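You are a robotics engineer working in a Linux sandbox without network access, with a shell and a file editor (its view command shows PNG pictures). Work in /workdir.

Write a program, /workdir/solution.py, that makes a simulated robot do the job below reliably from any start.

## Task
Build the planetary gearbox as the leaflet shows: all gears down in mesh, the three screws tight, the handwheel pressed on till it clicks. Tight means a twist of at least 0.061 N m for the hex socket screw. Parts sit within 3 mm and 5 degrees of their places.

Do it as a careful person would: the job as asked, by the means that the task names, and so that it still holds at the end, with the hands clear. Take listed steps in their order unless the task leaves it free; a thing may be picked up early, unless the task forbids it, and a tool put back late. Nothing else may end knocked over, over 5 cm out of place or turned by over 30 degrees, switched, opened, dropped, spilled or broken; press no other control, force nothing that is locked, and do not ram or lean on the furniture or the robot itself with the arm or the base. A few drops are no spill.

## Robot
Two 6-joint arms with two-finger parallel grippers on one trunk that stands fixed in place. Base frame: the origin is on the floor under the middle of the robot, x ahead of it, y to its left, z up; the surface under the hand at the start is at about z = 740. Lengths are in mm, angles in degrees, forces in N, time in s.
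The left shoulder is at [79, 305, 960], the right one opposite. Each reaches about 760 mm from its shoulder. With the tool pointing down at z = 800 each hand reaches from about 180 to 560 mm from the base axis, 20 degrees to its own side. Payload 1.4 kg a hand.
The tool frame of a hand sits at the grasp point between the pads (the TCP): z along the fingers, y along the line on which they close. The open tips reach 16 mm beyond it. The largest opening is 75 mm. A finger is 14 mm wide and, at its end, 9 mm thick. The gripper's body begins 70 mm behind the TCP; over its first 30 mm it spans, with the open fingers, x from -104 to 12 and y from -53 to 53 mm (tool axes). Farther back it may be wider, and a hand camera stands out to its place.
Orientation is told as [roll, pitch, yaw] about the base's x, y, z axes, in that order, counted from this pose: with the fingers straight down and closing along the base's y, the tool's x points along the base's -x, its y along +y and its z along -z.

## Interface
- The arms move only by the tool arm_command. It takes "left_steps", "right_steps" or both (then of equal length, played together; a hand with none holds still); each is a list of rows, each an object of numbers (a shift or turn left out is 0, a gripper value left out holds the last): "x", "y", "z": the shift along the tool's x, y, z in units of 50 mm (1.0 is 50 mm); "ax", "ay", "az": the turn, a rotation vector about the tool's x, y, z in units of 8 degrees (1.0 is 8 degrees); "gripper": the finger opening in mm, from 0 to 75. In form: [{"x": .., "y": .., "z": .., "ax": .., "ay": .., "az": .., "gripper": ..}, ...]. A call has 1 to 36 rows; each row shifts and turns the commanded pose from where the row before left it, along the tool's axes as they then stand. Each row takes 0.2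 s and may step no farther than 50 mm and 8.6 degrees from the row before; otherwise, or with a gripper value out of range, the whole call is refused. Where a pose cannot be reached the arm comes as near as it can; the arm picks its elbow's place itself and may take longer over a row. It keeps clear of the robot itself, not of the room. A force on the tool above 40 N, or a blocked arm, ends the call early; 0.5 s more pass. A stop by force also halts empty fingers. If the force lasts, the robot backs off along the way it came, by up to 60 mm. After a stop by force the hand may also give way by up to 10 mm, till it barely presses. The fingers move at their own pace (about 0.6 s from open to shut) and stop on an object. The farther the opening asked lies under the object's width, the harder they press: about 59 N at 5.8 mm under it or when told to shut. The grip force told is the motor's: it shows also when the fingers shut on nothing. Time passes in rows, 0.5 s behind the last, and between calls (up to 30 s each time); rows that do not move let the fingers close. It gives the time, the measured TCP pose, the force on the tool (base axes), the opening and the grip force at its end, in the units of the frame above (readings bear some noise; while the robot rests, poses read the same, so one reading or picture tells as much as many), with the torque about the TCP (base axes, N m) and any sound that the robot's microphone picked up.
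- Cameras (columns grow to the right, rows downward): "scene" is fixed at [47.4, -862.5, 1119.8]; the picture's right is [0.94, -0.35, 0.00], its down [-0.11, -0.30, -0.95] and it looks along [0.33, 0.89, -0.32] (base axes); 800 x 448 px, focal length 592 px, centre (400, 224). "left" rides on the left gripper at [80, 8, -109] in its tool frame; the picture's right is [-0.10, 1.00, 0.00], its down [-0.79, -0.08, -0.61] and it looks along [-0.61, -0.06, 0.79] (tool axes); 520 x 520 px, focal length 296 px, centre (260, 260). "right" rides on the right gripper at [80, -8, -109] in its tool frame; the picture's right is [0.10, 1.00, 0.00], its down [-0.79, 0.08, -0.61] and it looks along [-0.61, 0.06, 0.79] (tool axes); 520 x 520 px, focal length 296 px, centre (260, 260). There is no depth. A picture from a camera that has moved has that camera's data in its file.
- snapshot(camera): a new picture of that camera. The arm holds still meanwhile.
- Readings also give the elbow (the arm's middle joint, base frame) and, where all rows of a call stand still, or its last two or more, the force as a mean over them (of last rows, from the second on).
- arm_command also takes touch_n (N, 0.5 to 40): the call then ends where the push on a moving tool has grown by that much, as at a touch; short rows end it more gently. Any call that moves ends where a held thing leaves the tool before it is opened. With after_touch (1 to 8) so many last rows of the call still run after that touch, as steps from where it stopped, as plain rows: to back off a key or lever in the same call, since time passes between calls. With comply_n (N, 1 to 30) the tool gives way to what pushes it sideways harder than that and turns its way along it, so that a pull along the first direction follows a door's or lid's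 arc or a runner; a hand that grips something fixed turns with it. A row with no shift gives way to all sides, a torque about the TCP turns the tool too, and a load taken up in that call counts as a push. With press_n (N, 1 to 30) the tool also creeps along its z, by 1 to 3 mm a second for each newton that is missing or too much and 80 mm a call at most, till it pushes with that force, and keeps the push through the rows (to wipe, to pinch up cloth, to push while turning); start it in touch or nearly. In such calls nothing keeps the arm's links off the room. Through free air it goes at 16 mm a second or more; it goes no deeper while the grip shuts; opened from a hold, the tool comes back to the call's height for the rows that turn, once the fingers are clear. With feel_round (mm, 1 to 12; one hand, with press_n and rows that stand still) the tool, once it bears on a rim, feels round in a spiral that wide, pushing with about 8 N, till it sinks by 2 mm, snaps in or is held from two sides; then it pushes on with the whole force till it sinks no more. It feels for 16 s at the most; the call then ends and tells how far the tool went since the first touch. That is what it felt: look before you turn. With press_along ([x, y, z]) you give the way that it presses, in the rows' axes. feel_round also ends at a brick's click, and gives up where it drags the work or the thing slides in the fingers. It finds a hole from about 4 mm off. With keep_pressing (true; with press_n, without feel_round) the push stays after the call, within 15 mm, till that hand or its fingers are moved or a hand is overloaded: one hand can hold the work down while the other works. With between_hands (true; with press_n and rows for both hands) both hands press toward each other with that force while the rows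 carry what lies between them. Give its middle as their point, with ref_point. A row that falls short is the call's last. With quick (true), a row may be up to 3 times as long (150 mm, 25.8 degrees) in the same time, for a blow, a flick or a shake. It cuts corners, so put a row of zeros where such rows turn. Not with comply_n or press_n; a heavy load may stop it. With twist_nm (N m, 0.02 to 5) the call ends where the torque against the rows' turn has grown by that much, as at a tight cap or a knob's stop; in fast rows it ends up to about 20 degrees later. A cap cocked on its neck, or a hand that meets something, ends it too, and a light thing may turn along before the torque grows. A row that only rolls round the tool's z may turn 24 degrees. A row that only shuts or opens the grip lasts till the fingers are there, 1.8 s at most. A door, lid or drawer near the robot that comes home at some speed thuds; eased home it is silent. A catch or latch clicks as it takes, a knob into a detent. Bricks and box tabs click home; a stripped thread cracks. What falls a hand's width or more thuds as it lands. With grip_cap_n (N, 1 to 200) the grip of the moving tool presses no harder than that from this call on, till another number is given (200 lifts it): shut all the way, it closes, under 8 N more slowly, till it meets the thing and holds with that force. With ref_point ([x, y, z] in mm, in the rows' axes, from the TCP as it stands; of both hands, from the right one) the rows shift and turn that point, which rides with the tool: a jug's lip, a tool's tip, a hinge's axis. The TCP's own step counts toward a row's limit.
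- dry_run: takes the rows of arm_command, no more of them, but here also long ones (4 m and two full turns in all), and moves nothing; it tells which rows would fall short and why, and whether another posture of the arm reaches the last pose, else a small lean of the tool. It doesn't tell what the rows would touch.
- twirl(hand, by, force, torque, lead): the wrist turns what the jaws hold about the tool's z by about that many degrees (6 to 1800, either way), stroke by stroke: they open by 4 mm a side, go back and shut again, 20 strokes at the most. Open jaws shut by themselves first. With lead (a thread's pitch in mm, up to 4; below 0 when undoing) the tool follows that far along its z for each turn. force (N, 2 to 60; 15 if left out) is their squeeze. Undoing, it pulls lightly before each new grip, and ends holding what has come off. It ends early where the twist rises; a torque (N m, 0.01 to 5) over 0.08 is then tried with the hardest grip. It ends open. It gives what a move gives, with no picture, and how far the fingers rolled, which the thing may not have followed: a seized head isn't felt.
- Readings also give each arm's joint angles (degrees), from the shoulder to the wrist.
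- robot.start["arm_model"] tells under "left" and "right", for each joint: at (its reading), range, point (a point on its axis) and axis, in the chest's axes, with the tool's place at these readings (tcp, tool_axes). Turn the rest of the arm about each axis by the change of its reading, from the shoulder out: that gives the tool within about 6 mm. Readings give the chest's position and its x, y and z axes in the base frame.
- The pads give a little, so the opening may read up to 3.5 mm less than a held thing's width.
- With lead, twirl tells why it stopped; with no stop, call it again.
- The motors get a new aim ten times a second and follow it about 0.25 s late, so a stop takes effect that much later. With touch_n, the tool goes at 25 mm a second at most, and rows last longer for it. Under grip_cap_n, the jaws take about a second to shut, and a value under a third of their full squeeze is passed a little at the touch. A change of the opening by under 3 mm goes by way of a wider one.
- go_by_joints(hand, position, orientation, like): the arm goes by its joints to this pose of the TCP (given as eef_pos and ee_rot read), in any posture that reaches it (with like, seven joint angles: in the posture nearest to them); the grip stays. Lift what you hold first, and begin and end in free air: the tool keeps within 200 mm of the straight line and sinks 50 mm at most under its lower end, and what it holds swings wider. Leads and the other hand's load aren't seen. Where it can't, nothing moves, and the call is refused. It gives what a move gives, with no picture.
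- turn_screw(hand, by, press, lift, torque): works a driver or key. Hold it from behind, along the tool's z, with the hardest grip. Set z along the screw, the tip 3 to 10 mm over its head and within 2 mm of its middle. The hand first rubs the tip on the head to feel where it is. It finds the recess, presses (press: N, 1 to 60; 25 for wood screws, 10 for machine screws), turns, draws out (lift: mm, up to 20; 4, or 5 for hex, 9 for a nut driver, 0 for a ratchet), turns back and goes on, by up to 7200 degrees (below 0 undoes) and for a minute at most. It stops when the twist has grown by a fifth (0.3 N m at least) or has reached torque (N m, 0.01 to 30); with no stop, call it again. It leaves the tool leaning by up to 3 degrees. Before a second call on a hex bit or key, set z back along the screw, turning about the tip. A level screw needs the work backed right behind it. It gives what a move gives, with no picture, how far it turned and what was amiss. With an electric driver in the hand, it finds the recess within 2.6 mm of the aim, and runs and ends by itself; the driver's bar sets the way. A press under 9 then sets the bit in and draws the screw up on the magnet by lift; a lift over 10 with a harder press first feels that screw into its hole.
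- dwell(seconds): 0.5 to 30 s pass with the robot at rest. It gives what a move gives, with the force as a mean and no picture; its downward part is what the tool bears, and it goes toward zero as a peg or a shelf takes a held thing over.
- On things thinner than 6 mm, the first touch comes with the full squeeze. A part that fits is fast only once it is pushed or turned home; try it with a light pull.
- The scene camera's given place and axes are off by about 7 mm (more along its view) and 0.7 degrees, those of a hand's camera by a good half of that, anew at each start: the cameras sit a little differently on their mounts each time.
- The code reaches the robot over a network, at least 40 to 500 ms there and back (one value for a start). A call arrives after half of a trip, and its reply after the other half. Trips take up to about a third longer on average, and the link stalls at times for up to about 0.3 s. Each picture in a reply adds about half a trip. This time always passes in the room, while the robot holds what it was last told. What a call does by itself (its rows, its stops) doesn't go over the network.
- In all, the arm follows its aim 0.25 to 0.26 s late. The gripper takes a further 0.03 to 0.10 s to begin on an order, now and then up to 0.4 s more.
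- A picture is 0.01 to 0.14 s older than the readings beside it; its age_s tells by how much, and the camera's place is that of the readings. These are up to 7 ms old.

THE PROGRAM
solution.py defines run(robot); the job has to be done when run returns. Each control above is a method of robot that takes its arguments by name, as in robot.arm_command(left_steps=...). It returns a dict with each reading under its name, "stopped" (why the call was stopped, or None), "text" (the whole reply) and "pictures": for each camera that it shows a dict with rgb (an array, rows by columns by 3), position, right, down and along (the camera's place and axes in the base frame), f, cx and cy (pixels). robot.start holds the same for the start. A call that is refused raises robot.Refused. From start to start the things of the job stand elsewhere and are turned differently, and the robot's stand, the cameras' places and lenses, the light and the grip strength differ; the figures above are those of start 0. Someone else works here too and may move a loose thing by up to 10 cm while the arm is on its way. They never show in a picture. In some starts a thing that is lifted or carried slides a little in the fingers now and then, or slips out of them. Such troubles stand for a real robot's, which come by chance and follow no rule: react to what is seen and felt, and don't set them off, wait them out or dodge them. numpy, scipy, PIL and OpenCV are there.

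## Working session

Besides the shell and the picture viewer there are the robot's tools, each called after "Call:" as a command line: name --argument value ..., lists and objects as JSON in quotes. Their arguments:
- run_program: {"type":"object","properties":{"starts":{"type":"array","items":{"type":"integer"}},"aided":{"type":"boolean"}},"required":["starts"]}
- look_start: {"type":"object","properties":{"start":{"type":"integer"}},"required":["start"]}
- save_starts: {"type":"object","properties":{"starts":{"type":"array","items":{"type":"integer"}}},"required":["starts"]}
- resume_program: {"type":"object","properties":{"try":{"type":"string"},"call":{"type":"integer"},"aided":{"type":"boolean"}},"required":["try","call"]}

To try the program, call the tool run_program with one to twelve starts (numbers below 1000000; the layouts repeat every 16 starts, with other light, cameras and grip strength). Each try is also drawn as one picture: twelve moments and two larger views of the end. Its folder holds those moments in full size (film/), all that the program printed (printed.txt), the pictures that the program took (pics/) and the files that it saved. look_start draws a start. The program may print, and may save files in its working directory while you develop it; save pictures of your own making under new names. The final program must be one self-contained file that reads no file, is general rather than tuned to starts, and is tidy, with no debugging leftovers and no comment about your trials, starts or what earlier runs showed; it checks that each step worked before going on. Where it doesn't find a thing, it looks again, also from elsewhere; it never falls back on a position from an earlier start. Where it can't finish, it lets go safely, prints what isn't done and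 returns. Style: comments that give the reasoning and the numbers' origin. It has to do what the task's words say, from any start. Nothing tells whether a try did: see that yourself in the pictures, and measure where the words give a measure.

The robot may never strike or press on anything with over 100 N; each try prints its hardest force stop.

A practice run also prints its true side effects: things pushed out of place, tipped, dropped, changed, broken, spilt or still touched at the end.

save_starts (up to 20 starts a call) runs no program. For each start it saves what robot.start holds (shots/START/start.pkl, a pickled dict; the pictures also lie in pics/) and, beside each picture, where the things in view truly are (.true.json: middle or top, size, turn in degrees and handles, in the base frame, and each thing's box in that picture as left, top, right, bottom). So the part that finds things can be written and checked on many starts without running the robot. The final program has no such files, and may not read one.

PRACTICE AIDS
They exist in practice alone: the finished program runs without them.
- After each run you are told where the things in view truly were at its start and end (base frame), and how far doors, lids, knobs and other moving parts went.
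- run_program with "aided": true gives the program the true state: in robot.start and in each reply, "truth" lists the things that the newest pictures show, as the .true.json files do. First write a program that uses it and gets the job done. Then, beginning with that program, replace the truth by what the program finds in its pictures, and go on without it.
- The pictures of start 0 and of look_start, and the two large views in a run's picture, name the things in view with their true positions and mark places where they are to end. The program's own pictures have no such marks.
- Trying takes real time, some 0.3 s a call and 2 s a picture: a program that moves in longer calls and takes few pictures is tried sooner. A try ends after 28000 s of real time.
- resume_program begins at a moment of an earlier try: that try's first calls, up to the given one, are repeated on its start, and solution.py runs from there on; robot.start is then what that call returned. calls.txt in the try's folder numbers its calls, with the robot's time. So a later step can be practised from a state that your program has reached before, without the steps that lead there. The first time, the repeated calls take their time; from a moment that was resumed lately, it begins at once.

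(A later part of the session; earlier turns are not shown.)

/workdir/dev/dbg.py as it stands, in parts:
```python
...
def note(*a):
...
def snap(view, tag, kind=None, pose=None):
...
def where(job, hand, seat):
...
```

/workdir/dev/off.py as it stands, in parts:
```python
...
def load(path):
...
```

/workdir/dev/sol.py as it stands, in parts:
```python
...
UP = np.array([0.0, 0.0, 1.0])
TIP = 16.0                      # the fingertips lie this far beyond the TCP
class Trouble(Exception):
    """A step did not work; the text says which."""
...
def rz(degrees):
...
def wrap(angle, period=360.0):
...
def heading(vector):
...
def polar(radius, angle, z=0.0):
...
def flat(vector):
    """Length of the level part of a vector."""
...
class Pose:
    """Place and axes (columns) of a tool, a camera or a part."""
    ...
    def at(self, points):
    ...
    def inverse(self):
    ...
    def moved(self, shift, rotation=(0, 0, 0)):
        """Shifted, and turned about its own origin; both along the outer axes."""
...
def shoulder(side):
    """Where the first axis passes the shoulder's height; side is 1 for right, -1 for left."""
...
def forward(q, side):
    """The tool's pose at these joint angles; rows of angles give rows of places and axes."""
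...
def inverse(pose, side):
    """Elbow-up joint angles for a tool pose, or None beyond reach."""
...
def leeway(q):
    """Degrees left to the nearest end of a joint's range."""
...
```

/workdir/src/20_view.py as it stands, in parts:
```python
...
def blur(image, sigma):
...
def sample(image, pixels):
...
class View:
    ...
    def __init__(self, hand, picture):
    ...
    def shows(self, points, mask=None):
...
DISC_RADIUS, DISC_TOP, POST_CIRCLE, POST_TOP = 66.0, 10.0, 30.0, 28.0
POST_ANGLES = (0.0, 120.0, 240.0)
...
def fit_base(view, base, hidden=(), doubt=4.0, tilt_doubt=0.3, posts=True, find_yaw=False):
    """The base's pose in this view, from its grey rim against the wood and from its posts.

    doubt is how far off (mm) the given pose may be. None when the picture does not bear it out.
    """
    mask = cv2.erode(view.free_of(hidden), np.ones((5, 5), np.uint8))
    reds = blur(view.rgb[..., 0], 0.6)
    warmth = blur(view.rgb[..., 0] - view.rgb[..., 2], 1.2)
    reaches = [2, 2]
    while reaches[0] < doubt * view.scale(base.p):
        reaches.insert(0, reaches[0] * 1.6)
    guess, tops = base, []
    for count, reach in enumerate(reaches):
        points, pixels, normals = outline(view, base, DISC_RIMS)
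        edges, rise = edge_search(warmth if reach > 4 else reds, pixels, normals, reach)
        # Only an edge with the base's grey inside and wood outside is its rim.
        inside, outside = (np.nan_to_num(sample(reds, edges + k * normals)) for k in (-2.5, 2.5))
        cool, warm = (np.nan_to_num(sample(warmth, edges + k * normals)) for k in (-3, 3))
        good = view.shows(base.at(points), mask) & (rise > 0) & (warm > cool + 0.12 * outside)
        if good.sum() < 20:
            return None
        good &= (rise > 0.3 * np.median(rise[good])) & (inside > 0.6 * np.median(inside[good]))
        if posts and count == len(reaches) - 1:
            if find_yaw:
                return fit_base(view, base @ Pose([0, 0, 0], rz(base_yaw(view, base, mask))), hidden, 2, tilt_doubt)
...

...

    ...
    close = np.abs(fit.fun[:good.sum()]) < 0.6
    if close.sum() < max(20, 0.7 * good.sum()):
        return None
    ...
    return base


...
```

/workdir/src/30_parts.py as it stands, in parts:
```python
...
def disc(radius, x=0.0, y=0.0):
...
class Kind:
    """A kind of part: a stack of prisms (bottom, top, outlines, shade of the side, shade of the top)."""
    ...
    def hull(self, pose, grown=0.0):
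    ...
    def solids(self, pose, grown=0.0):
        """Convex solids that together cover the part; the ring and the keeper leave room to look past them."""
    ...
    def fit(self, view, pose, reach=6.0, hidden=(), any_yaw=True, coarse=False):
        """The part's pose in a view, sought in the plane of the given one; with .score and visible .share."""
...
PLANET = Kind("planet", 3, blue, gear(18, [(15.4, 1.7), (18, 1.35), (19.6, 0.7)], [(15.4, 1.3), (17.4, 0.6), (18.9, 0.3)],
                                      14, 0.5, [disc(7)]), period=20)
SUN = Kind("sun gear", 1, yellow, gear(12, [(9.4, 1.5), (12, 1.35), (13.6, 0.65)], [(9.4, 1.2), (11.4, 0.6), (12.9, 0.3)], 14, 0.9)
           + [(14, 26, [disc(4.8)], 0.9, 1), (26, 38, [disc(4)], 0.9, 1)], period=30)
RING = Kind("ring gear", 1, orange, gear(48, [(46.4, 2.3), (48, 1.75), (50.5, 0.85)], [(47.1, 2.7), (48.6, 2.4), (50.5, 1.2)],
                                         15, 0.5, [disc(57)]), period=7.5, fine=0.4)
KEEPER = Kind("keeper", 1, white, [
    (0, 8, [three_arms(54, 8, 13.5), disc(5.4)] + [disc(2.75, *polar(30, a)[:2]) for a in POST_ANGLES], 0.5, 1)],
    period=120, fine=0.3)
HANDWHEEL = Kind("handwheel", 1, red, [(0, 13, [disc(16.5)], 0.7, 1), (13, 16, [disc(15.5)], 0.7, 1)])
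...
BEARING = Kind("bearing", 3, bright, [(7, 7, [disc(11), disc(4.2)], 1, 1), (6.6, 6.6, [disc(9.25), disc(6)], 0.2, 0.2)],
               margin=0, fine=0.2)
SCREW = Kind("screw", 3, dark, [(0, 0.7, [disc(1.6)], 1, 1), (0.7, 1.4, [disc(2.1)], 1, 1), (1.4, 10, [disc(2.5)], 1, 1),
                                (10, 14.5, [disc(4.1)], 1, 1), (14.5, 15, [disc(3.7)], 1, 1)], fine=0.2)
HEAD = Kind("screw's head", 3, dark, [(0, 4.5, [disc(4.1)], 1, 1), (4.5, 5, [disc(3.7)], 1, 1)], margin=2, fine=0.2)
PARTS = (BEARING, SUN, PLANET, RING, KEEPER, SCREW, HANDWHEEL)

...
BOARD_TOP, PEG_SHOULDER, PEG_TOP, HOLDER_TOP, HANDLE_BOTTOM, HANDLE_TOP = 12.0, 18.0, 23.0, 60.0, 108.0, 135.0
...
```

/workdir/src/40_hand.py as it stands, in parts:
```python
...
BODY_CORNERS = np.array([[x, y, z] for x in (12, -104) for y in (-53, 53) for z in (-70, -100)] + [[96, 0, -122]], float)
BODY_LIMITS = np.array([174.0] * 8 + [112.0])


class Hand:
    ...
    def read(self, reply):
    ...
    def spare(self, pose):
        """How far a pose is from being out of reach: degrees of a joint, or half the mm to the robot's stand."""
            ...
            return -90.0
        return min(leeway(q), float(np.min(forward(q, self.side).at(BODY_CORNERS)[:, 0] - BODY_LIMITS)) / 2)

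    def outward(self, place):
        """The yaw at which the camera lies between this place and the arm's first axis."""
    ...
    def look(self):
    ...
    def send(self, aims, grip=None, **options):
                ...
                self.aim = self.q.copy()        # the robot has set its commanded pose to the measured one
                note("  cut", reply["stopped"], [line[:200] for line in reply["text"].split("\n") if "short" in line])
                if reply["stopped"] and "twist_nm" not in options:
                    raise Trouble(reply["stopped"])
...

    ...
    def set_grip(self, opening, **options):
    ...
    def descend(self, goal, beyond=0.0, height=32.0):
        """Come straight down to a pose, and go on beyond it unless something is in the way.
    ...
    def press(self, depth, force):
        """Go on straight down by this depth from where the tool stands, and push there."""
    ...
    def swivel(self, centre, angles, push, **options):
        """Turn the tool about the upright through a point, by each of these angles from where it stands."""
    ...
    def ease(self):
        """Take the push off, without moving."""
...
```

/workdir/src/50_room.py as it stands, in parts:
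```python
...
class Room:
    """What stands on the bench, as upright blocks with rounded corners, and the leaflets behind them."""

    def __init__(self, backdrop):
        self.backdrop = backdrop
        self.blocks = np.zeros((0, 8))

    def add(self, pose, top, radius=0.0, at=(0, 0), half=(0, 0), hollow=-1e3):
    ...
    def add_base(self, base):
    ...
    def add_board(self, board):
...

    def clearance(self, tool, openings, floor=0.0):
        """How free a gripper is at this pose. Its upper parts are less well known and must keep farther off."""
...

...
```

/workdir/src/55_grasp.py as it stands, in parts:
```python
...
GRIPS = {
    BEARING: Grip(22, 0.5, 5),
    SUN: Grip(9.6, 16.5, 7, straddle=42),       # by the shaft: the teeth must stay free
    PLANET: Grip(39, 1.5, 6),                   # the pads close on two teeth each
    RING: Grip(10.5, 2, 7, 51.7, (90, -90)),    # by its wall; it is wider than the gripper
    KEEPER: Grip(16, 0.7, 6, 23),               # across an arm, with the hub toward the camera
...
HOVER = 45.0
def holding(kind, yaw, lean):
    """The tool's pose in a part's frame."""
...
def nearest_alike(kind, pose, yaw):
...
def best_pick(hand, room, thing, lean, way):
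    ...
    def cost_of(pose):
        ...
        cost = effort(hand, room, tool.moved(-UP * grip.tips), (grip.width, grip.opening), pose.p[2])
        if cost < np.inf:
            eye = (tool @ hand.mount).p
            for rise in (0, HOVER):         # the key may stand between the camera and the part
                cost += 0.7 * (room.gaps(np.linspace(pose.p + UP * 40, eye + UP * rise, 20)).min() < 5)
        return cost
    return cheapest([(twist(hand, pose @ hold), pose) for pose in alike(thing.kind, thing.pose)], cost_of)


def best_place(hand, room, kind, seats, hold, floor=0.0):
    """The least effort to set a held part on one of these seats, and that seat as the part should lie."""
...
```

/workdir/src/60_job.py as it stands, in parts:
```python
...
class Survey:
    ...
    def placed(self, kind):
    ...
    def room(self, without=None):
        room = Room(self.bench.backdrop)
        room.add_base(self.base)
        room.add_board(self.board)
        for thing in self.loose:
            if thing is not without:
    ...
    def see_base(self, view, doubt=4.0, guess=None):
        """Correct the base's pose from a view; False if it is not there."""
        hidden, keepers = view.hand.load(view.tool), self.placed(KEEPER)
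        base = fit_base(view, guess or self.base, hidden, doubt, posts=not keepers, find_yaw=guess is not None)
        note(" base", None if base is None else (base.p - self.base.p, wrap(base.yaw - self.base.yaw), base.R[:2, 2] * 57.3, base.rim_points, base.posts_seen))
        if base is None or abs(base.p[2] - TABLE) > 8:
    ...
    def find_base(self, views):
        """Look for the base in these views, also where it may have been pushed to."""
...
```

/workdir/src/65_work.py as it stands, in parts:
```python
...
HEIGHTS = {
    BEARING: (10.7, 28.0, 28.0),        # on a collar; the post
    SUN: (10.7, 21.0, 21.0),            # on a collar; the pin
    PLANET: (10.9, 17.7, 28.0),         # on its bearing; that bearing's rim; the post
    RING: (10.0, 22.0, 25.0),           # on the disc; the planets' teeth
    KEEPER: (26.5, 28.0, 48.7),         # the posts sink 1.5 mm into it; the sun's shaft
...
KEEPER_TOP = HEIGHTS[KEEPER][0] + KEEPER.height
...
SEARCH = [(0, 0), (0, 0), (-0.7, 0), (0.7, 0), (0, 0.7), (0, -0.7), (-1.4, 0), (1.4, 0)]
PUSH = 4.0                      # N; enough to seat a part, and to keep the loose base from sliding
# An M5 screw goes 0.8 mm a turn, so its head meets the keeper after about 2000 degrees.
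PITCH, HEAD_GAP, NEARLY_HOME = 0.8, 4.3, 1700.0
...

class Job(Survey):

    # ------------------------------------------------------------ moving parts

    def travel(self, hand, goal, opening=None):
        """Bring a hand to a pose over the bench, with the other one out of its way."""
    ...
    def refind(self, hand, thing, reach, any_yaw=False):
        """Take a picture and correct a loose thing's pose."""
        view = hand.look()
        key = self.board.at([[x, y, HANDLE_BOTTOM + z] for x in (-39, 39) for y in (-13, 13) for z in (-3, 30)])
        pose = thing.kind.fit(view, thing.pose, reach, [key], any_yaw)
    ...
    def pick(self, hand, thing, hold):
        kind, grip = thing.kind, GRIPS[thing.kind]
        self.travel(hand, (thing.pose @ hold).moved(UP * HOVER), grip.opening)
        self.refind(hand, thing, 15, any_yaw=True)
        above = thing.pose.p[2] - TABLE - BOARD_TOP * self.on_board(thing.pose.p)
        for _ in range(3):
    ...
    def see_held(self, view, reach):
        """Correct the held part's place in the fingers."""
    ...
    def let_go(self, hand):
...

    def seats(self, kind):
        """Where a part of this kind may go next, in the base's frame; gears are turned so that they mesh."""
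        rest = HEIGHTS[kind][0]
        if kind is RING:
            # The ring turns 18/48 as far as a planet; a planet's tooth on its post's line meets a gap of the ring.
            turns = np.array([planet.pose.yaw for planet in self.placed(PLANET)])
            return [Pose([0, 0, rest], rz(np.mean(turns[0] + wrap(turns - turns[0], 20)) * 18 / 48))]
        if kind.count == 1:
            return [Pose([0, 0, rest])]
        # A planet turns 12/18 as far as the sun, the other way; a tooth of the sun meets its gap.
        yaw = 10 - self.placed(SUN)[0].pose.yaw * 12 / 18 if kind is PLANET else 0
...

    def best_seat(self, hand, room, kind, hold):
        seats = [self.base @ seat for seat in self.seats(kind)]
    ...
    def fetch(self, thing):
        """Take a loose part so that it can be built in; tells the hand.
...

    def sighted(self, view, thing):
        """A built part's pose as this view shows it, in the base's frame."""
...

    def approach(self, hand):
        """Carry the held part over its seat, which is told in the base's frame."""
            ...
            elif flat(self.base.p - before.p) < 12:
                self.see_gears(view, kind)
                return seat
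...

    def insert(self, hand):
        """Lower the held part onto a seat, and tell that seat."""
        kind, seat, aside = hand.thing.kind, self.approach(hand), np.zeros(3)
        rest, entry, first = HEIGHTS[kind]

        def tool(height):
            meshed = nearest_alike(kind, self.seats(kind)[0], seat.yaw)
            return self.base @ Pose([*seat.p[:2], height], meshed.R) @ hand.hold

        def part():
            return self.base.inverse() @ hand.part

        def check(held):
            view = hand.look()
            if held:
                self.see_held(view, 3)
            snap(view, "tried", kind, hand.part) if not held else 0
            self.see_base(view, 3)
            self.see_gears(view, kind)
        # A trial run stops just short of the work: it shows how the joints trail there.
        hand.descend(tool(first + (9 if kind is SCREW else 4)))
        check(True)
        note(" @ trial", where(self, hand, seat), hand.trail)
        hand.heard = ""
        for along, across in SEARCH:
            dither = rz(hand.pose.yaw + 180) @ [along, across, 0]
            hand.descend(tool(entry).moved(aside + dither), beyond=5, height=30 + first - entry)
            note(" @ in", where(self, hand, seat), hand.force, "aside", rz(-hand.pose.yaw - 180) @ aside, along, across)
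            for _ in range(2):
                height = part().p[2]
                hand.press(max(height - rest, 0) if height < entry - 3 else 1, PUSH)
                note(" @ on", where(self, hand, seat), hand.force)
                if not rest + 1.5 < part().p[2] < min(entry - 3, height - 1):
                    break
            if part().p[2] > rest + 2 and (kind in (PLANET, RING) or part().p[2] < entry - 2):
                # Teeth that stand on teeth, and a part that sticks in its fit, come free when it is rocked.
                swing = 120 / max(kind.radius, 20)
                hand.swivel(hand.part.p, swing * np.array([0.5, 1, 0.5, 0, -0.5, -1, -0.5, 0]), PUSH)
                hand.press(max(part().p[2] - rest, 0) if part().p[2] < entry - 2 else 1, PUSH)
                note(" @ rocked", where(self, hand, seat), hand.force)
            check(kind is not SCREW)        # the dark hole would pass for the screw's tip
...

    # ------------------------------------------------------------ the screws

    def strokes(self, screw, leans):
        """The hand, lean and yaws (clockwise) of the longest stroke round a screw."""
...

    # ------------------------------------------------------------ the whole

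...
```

```bash
cd /workdir/dev; cat > t37.py <<'E'
from off import *
B,OK=pickle.load(open('body.pkl','rb'))
R=[(p[2],round(np.degrees(np.arcsin(M[2,0]))),round(wrap(Pose(p,M).yaw+180)*s),round(p[0]+a),round(p[1]*s)) for s,p,M,a,k in B if k>0]
for z in (750,770,790,830,880,940):
  for lean in (0,-7,-14,-28,14):
    r=sorted((y,x,yy) for zz,l,y,x,yy in R if zz==z and l==lean)
    if r: print(z,-lean,' '.join(f'{y}:{x}' + (f'({yy})' if abs(yy)>250 else '') for y,x,yy in r))
E
python3 t37.py
```

```text
750 0 -64:225 -58:226(-330) -55:229 -47:236 -36:245 -29:248 -16:252 -12:252(-260) -12:252 -11:252(-311) -9:253 3:254 40:233 48:226 50:222 51:220 59:223 68:225 72:227 75:227 108:254 120:266 141:278 164:272
750 7 -48:254 -9:278
750 14 -59:248 -55:253 -24:288 -15:291 36:268 47:250 67:232 68:230 141:267
750 28 -30:300 19:304 130:252
750 -14 -72:222 -57:214 38:199(-326) 52:211 71:222 89:227(-296) 96:236
770 0 -95:235(-317) -84:229(-272) -67:225 -50:216 -50:219(-288) -42:212 -26:198(-311) -18:189 10:181 12:204(-278) 19:190 19:191 46:214(-297) 51:217 71:225(-271) 83:229 88:227 89:227 99:240 101:244 136:277 145:279 146:277 148:279
770 7 -81:228(-282) 3:220(-272) 10:217(-256) 29:206 30:207 38:215 68:229 86:229 114:259 143:273
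770 14 -26:277 7:284 28:270 51:239 67:232 102:244 114:256 140:267
770 28 -29:303 8:312 18:305 151:249
770 -14 -80:224(-283) -47:209 53:211 109:258 116:270 125:279
790 0 -59:222 -57:221 -54:218(-317) -50:217(-258) -14:185 -12:185 -7:180 3:199(-256) 11:202(-279) 26:197(-285) 28:200 61:224 84:229 104:250 142:279 165:272
790 7 -63:228(-299) -26:206 -7:185 23:202 29:207 113:257
790 14 -97:235(-259) -9:229(-287) 27:213 31:215 117:254(-257)
790 28 -91:228(-296) -53:270 -18:309 -9:312 6:311 71:234 102:235(-273)
790 -14 53:212 121:275 149:289
830 0 -41:207 -40:205 -26:194 -25:194 -15:185 10:180 10:197 14:185 20:190 29:199 31:197 31:200 41:207 60:215 67:219(-330) 83:220 112:233 127:238 147:237 162:231
830 7 -83:221(-327) -2:178 10:185 52:214(-322) 79:220 88:219 135:237
830 14 37:209 82:221 95:223 135:235 135:235 158:227
830 28 -79:228(-265) 38:218 44:221(-263) 72:228 150:213
830 -14 -51:211(-252) -8:191(-268) 18:186 25:193 34:197 128:279
880 7 -35:195(-305) -12:235(-307)
880 14 -83:189(-257) -58:188(-302)
880 -14 -20:186(-314)
940 14 -111:189(-311)
```

```bash
cd /workdir; cp -r src src_023; python3 - <<'E'
import re
def sub(f,a,b,n=1):
    s=open(f).read(); assert s.count(a)>=1,(f,a); open(f,'w').write(s.replace(a,b) if n==0 else s.replace(a,b,n))
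V,H,R,G,J,W=['src/'+x for x in('20_view.py','40_hand.py','50_room.py','55_grasp.py','60_job.py','65_work.py')]
sub(V,'''    reds = blur(view.rgb[..., 0], 0.6)
    warmth = blur(view.rgb[..., 0] - view.rgb[..., 2], 1.2)
''','''    reds = blur(view.rgb[..., 0] - 0.8 * view.rgb[..., 2], 0.6)         # wood stays redder even in shadow
    warmth = blur(view.rgb[..., 0] - view.rgb[..., 2], 1.2)
''')
sub(V,'''        inside, outside = (np.nan_to_num(sample(reds, edges + k * normals)) for k in (-2.5, 2.5))
        cool, warm = (np.nan_to_num(sample(warmth, edges + k * normals)) for k in (-3, 3))
        good = view.shows(base.at(points), mask) & (rise > 0) & (warm > cool + 0.12 * outside)
        if good.sum() < 20:
            return None
        good &= (rise > 0.3 * np.median(rise[good])) & (inside > 0.6 * np.median(inside[good]))
''','''        cool, warm = (np.nan_to_num(sample(warmth, edges + k * normals)) for k in (-3, 3))
        good = view.shows(base.at(points), mask) & (rise > 0) & (warm > cool + 0.23 * np.abs(warm) + 3)
        if good.sum() < 20:
            return None
        good &= rise > 0.3 * np.median(rise[good])
''')
sub(V,'close.sum() < max(20, 0.7 * good.sum())','close.sum() < max(20, 0.6 * good.sum())')
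sub(H,'''BODY_LIMITS = np.array([174.0] * 8 + [112.0])
''','''BODY_LIMITS = np.array([174.0] * 8 + [112.0])
STAND_FRONT, STAND_TOP = 170.0, 900.0       # lower down, the stand reaches farther out toward the camera
''')
sub(H,'''        return min(leeway(q), float(np.min(forward(q, self.side).at(BODY_CORNERS)[:, 0] - BODY_LIMITS)) / 2)
''','''        corners = forward(q, self.side).at(BODY_CORNERS)
        gaps = [*(corners[:, 0] - BODY_LIMITS), max(corners[-1, 0] - STAND_FRONT, corners[-1, 2] - STAND_TOP)]
        return min(leeway(q), float(min(gaps)) / 2)
''')
sub(R,'''    def __init__(self, backdrop):
        self.backdrop = backdrop
        self.blocks = np.zeros((0, 8))
''','''    def __init__(self, backdrop, base, board):
        self.backdrop, self.board = backdrop, board
        self.blocks = np.zeros((0, 8))
        self.add_base(base)
        self.add_board(board)
''')
sub(R,'''    def clearance(self, tool''','''    def hides(self, eye, thing):
        """Whether the key or its holder stands between a camera and a thing."""
        x, y, z = self.board.inverse().at(np.linspace(thing.at([0, 0, 7]), eye, 60)).T
        handle = (np.abs(x) < 42) & (np.abs(y) < 16) & (z > HANDLE_BOTTOM - 6) & (z < HANDLE_TOP + 6)
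        return bool(np.any(handle | (np.hypot(x, y) < 14) & (z < HOLDER_TOP + 3)))

    def clearance(self, tool''')
sub(J,'''        room = Room(self.bench.backdrop)
        room.add_base(self.base)
        room.add_board(self.board)
''','''        room = Room(self.bench.backdrop, self.base, self.board)
''')
sub(G,'''        if cost < np.inf:
            eye = (tool @ hand.mount).p
            for rise in (0, HOVER):         # the key may stand between the camera and the part
                cost += 0.7 * (room.gaps(np.linspace(pose.p + UP * 40, eye + UP * rise, 20)).min() < 5)
        return cost
''','''        if cost < np.inf:
            cost += sum(0.7 * room.hides((tool @ hand.mount).p + UP * rise, pose) for rise in (0, HOVER))
        return cost
''')
sub(G,'''def best_place(''','''def viewpoint(hand, room, thing, tool, opening):
    """The pose nearest to this one from which the camera sees a thing past the key."""
    for swing, rise in sorted(product(range(-120, 121, 20), (0, 30, 60)), key=lambda step: abs(step[0]) + step[1]):
        pose = Pose(thing.p + UP * rise, rz(swing)) @ Pose(-thing.p) @ tool
        if not room.hides((pose @ hand.mount).p, thing) and (
                swing == rise == 0 or hand.spare(pose) > 3 and room.clearance(pose, (opening,)) > 12):
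            return pose
    return tool


def best_place(''')
sub(J,'''        hidden, keepers = view.hand.load(view.tool), self.placed(KEEPER)
        base = fit_base(view, guess or self.base, hidden, doubt, posts=not keepers, find_yaw=guess is not None)
''','''        hidden, keepers, near = view.hand.load(view.tool), self.placed(KEEPER), guess or self.base
        covers = [thing.kind.hull(near @ thing.pose, 1.5) for thing in self.placed(RING) + keepers]
        base = fit_base(view, near, hidden + covers, doubt, posts=not keepers, find_yaw=guess is not None)
''')
# ---- pick
sub(W,'''        view = hand.look()
        key = self.board''','''        if self.room().hides((hand.pose @ hand.mount).p, thing.pose):
            return
        view = hand.look()
        key = self.board''')
sub(W,'''        """Take a picture and correct a loose thing's pose."""''','''        """Take a picture and correct a loose thing's pose, unless the key is in the way."""''')
sub(W,'''        self.travel(hand, (thing.pose @ hold).moved(UP * HOVER), grip.opening)
        self.refind(hand, thing, 15, any_yaw=True)
''','''        over = (thing.pose @ hold).moved(UP * HOVER)
        lookout = viewpoint(hand, self.room(), thing.pose, over, grip.opening)
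        self.travel(hand, lookout, grip.opening)
        self.refind(hand, thing, 15, any_yaw=True)
        if np.linalg.norm(lookout.p - over.p) + abs(wrap(lookout.yaw - over.yaw)) > 1:
            self.travel(hand, (thing.pose @ hold).moved(UP * HOVER))
''')
# ---- mesh
a=open(W).read()
i,j=a.index('    def seats(self, kind):'),a.index('    def best_seat(')
a=a[:i]+'''    def seats(self, kind):
        """Where a part of this kind may go next, in the base's frame; gears are turned so that they mesh."""
        # The ring turns 18/48 as far as a planet; a planet's tooth on its post's line meets a gap of the ring.
        axes = rz({PLANET: self.mesh, RING: self.mesh * 18 / 48}.get(kind, 0))
        rest = HEIGHTS[kind][0]
        places = [UP * rest] if kind.count == 1 else [polar(POST_CIRCLE, angle, rest) for angle in POST_ANGLES]
        return [Pose(place, axes) for place in places
                if all(flat(thing.pose.p - place) > 10 for thing in self.placed(kind))]

'''+a[j:]
i,j=a.index('    def sighted(self'),a.index('    def approach(')
a=a[:i]+'''    def sighted(self, view, thing, reach):
        """A built part's pose as this view shows it, in the base's frame."""
        pose = self.base @ thing.pose
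        hidden = view.hand.load(view.tool)
        for other in self.built:
            place = self.base @ other.pose
            if other is not thing and other.kind is not BEARING and thing.kind in (SUN, PLANET) and (
                    other.kind is RING or flat(place.p - view.camera.p) < flat(pose.p - view.camera.p)):
                hidden = hidden + other.kind.solids(place)
        seen = thing.kind.fit(view, pose, reach, hidden)
        local = self.base.inverse() @ seen
        local.score, local.share = seen.score, seen.share
        snap(view, "after", thing.kind, seen) if reach > 3 else 0
        note(" built" if reach > 3 else "   gear", thing.kind.name, rz(self.base.yaw - view.tool.yaw - 180) @ (local.p - thing.pose.p), wrap(local.yaw - thing.pose.yaw, thing.kind.period or 1), seen.score, seen.share)
        return local

    def see_gears(self, view):
        """Note how the teeth stand. The gears turn together, so each one that shows tells it for all."""
        total = 0.02 * polar(1, self.mesh * 18)         # a tooth's pitch counts as a full turn here
        for gear in [] if self.placed(RING) else self.placed(SUN) + self.placed(PLANET):
            seen = self.sighted(view, gear, 1.5)
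            # A planet turns 12/18 as far as the sun, the other way; a tooth of the sun meets its gap.
            mesh = seen.yaw if gear.kind is PLANET else 10 - seen.yaw * 12 / 18
            total = total + polar(seen.share ** 3 * (seen.score > 0.75), mesh * 18)
            note("     mesh", wrap(mesh, 20))
        self.mesh = heading(total) / 18

'''+a[j:]
a=a.replace('self.see_gears(view, kind)','self.see_gears(view)')
i,j=a.index('    def insert(self'),a.index('    # ------------------------------------------------------------ the screws')
a=a[:i]+'''    def insert(self, hand):
        """Lower the held part onto a seat, and tell that seat."""
        kind, seat, aside = hand.thing.kind, self.approach(hand), np.zeros(3)
        rest, entry, first = HEIGHTS[kind]
        down, clashes = rest + np.clip((entry - rest) / 2, 2.5, 5), 0

        def tool(height):
            meshed = nearest_alike(kind, self.seats(kind)[0], seat.yaw) @ Pose([0, 0, 0], rz(TOOTH_SEARCH[clashes] * kind.period))
            return self.base @ Pose([*seat.p[:2], height], meshed.R) @ hand.hold

        def part():
            return self.base.inverse() @ hand.part

        def check(held):
            view = hand.look()
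            if held:
                self.see_held(view, 3)
            snap(view, "tried", kind, hand.part) if not held else 0
            self.see_base(view, 3)
            self.see_gears(view)
        # A trial run stops just short of the work: it shows how the joints trail there.
        hand.descend(tool(first + (9 if kind is SCREW else 4)))
        check(True)
        note(" @ trial", where(self, hand, seat), hand.trail)
        hand.heard = ""
        for along, across in SEARCH:
            dither = rz(hand.pose.yaw + 180) @ [along, across, 0]
            hand.descend(tool(entry).moved(aside + dither), beyond=5, height=30 + first - entry)
            note(" @ in", where(self, hand, seat), hand.force, "aside", rz(-hand.pose.yaw - 180) @ aside, along, across)
            if entry == first and 0.8 < part().p[2] - first < 5:
                # Nothing stands that high: the part hangs lower than was thought, along the camera's line of sight.
                sight = hand.part.p - (hand.pose @ hand.mount).p
                hand.hold = hand.part.moved(sight * (first + 0.3 - part().p[2]) / sight[2]).inverse() @ hand.pose
            for _ in range(2):
                height = part().p[2]
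                hand.press(max(height - rest, 0) if height < entry - 3 else 1, PUSH)
                note(" @ on", where(self, hand, seat), hand.force)
                if not rest + 1.5 < part().p[2] < min(entry - 3, height - 1):
                    break
            if part().p[2] > rest + 2 and (kind in (PLANET, RING) or part().p[2] < entry - 2):
                # Teeth that stand on teeth, and a part that sticks in its fit, come free when it is rocked.
                swing = 120 / max(kind.radius, 20)
                hand.swivel(hand.part.p, swing * np.array([0.5, 1, 0.5, 0, -0.5, -1, -0.5, 0]), PUSH)
                hand.press(max(part().p[2] - rest, 0) if part().p[2] < entry - 2 else 1, PUSH)
                note(" @ rocked", where(self, hand, seat), hand.force)
            if kind is HANDWHEEL and part().p[2] < entry - 3 and not hand.heard:
                hand.press(2, 2.5 * PUSH)
            if hand.heard if kind is HANDWHEEL else part().p[2] < down:
                return Pose(seat.p, rz(part().yaw) if kind is not KEEPER else seat.R)
            check(kind is not SCREW)        # the dark hole would pass for the screw's tip
            note(" @ down", where(self, hand, seat), hand.force)
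            clashes += kind in (PLANET, RING) and part().p[2] > 21
            miss = self.base.R @ (part().p - seat.p) * [1, 1, 0] - dither
            aside = aside - 0.5 * miss * min(1.0, 2.0 / max(flat(miss), 0.1))
        raise Trouble(f"the {kind.name} did not go down")

    def add(self, kind):
        things = [thing for thing in self.loose if thing.kind is kind]
        if not things:
            raise Trouble(f"a {kind.name} was not found")
        thing = min(things, key=lambda thing: flat(thing.pose.p - self.base.p))
        hand = self.fetch(thing)
        thing.pose = self.insert(hand)
        self.loose.remove(thing)
        self.built.append(thing)
        self.let_go(hand)
        view = hand.look()
        self.see_base(view)
        self.see_gears(view)
        self.sighted(view, thing, 6)

'''+a[j:]
i,j=a.index('    def strokes(self'),a.index('    # ------------------------------------------------------------ the whole')
a=a[:i]+'''    def strokes(self, screw):
        """The hand, lean and yaws (clockwise) of the longest stroke round a screw."""
        room, place = self.room(screw), self.base.at([*screw.pose.p[:2], KEEPER_TOP - 8])
        options = []
        for hand, lean in product(self.hands, (0, 7, 14)):
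            yaws = hand.outward(place) + np.arange(105, -106, -7.0)
            tools = [Pose(place) @ holding(SCREW, yaw, lean) for yaw in yaws]
            free = [min(hand.spare(tool), hand.spare(tool.moved(UP * 35))) > 5
                    and room.clearance(tool, (8, SCREW_OPENING), self.base.p[2] + KEEPER_TOP + 1) > 2 for tool in tools]
            for good, run in groupby(zip(yaws, free), lambda pair: pair[1]):
                run = [yaw for yaw, _ in run]
                if good and len(run) > 6:
                    options.append((len(run) - lean - flat(place - shoulder(hand.side)) / 100, hand, lean, run))
        if not options:
            raise Trouble("no hand can turn a screw")
        return max(options, key=lambda option: option[0])[1:]

    def come_to_head(self, hand, screw, hold, z, beyond=0.0):
        """Bring the fingertips to height z over a screw; tells how far off they are, by a new picture."""
        def goal():
            return Pose([*self.base.at(screw.pose.p + UP * 10)[:2], z - GRIPS[SCREW].tips]) @ hold
        hand.descend(goal(), beyond, height=26)
        view = hand.look()
        snap(view, "head", SCREW, self.base @ Pose([*screw.pose.p[:2], KEEPER_TOP - 10]))
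        if not self.see_base(view, 5) and not self.find_base([view]):
            raise Trouble("the base is not where it was")
        note("  regrip" if not beyond else "  felt", rz(-hand.pose.yaw - 180) @ (hand.pose.p - goal().p), z + hand.pose.p[2] - goal().p[2] - self.base.p[2] - KEEPER_TOP, self.base.yaw, hand.force, "t", hand.reply["time_s"])
        return hand.pose.p - goal().p

    def feel_head(self, hand, screw, hold, z):
        """The height of a screw's top, felt with shut fingers near height z; pictures tell it less well."""
        hand.rise(z + TIP + 12 - hand.pose.p[2])
        hand.set_grip(0)
        for _ in range(4):
            off = self.come_to_head(hand, screw, hold, z, beyond=6)
            z += off[2] if flat(off) < 2.5 else 0
            if flat(off) < 2.5 and off[2] > -2.5:
                hand.rise(12)
                hand.set_grip(SCREW_OPENING)
                return z
        raise Trouble("a screw's head was not felt")

    def take_head(self, hand, screw, hold, z, lowest):
        """Shut the fingers on a screw's head, with their tips at about height z."""
        for _ in range(8):
            off = self.come_to_head(hand, screw, hold, z)
            if flat(off) < 1.8 and lowest - z < off[2] < 0.7:
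                hand.set_grip(SCREW_SQUEEZE)
                if hand.opening > 5:
                    return
                hand.set_grip(SCREW_OPENING)
        raise Trouble("the fingers did not get hold of a screw's head")

    def tighten(self, screw):
        """Drive a screw in with the fingers, stroke by stroke, until its head is down and it resists three times.

        The robot's own twirl lets these soft arms wander off the head, so each stroke starts from a
        fresh, checked grip. The pads slip at about twice the twist asked for, which spares the thread.
        """
        hand, lean, yaws = self.strokes(screw)
        hold, resisted = holding(SCREW, yaws[0], lean), 0
        note("== tighten", hand.name, lean, len(yaws) * 7, "t", hand.reply["time_s"])
        self.travel(hand, Pose(self.base.at([*screw.pose.p[:2], KEEPER_TOP + 25])) @ hold, 0)
        gap = max(HEAD_GAP - screw.turned * PITCH / 360, 0)
        top = self.feel_head(hand, screw, hold, self.base.p[2] + KEEPER_TOP + HEAD_HEIGHT + gap)
        home = top - gap
        for _ in range(60):
            # The tips must stay off the keeper, or the screw would pull them onto it and seem tight.
            self.take_head(hand, screw, hold, top - HEAD_GRIP - min(top - home, 1) / 2, home - HEAD_GRIP - 1)
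            free = (top - home) * 360 / PITCH - 60          # degrees that it should still turn easily
            fast = free > 60 and not resisted
            angles = np.arange(0, min(yaws[0] - yaws[-1], free if fast else 105) + 1, 7 if fast else 3)[1:]
            centre, before = self.base.at(screw.pose.p), hand.pose.yaw
            hand.swivel(centre, [0], PUSH)
            stopped = hand.swivel(centre, -angles, PUSH, twist_nm=TIGHT * (2 if fast else 1))["stopped"]
            angle = (before - hand.pose.yaw + 20) % 360 - 20
            note("   stroke", screw.turned, angle, angles[-1], "STOP" if stopped else "", hand.twist, hand.opening, hand.reply[hand.name + "_finger_force"])
            screw.turned += angle
            top = max(top - angle * PITCH / 360, home)
            resisted = resisted + 1 if stopped and hand.opening > 5 else 0
            hand.ease()
            hand.set_grip(SCREW_OPENING)
            if resisted > 2:
                top, resisted = self.feel_head(hand, screw, hold, top), 0
                note("  head", top - home)
                if top < home + 1 and screw.turned > HEAD_GAP * 360 / PITCH:
                    screw.tight = True
                    hand.rise(30)
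                    return
                top = max(top, home)
        raise Trouble("a screw did not get tight")

'''+a[j:]
i,j=a.index("# An M5 screw goes"),a.index("class Job(")
a=a[:i]+'''TOOTH_SEARCH = (0, 0, 0.2, -0.2, 0.4, -0.4, 0.1, -0.1, 0)       # shares of a pitch, after teeth stood on teeth
# An M5 screw goes 0.8 mm a turn, and its head of 5 mm starts 4 mm above the keeper: five turns.
PITCH, HEAD_HEIGHT, HEAD_GAP = 0.8, 5.0, 4.0
HEAD_GRIP = 2.0                 # the tips end this far under the felt top, which lies 0.6 mm too low
SCREW_OPENING, SCREW_SQUEEZE = 20.0, 3.0        # openings round the head; the second gives 30 to 50 N
TIGHT = 0.09                    # N m beyond the wrist's friction: the task's 0.061 with room for the reading's noise


'''+a[j:]
a=a.replace('''class Job(Survey):
''','''class Job(Survey):
    mesh = 0.0                  # the turn, in the base's frame, at which a planet meshes
''')
open(W,'w').write(a)
sub('src/30_parts.py','''HEAD = Kind("screw's head", 3, dark, [(0, 4.5, [disc(4.1)], 1, 1), (4.5, 5, [disc(3.7)], 1, 1)], margin=2, fine=0.2)\n''','')
sub(H,'''note("  cut", reply["stopped"], [line[:200] for line in reply["text"].split("\\n") if "short" in line])''','''note("  cut", reply["stopped"], [line[:200] for line in reply["text"].split("\\n") if "short" in line]) if not (reply["stopped"] and "twist_nm" in options) else 0''')
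E
dev/build.sh dev/dbg.py dev/r7.py; cd dev; cat t20.py
```

```text
from off import *
job=stocked(sys.argv[1])
def pick(hand,thing,hold): hand.thing=thing;hand.hold=hold
def put(hand,taker=None): spot=job.free_spot(hand.thing,hand,taker);note('  spot',spot.p);hand.thing.pose=spot;hand.thing=None
job.pick=pick;job.put_down=put
for kind in PARTS:
  for _ in range(kind.count):
    t=time.time();things=[t for t in job.loose if t.kind is kind]
    if not things: print('none',kind.name);continue
    th=min(things,key=lambda t:flat(t.pose.p-job.base.p))
    try: hand=job.fetch(th);seat=job.base.inverse()@job.best_seat(hand,job.room(th),kind,hand.hold)[1];hand.thing=None
    except Trouble as e: print(e);seat=job.seats(kind)[0]
    job.loose.remove(th);job.built.append(th);th.pose=seat
    if time.time()-t>2: print('   cpu',round(time.time()-t,1))
  if kind is SCREW:
    for s in job.placed(SCREW):
      for l in ((0,7,14),(0,)):
        try: h,lean,y=job.strokes(s,l);print('  strokes',h.name,lean,len(y)*7,end='')
        except Trouble as e: print(e,end='')
    print()
```

```bash
cd /workdir && ls && wc -l src/*.py solution.py && cat dev/t20.py
```

```text
dev
pics
runs
shots
solution.py
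src
src_023
start0
view
   161 src/10_head.py
   341 src/20_view.py
   283 src/30_parts.py
   234 src/40_hand.py
   116 src/50_room.py
   148 src/55_grasp.py
   219 src/60_job.py
   477 src/65_work.py
  2045 solution.py
  4024 total
from off import *
job=stocked(sys.argv[1])
def pick(hand,thing,hold): hand.thing=thing;hand.hold=hold
def put(hand,taker=None): spot=job.free_spot(hand.thing,hand,taker);note('  spot',spot.p);hand.thing.pose=spot;hand.thing=None
job.pick=pick;job.put_down=put
for kind in PARTS:
  for _ in range(kind.count):
    t=time.time();things=[t for t in job.loose if t.kind is kind]
    if not things: print('none',kind.name);continue
    th=min(things,key=lambda t:flat(t.pose.p-job.base.p))
    try: hand=job.fetch(th);seat=job.base.inverse()@job.best_seat(hand,job.room(th),kind,hand.hold)[1];hand.thing=None
    except Trouble as e: print(e);seat=job.seats(kind)[0]
    job.loose.remove(th);job.built.append(th);th.pose=seat
    if time.time()-t>2: print('   cpu',round(time.time()-t,1))
  if kind is SCREW:
    for s in job.placed(SCREW):
      for l in ((0,7,14),(0,)):
        try: h,lean,y=job.strokes(s,l);print('  strokes',h.name,lean,len(y)*7,end='')
        except Trouble as e: print(e,end='')
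    print()
```

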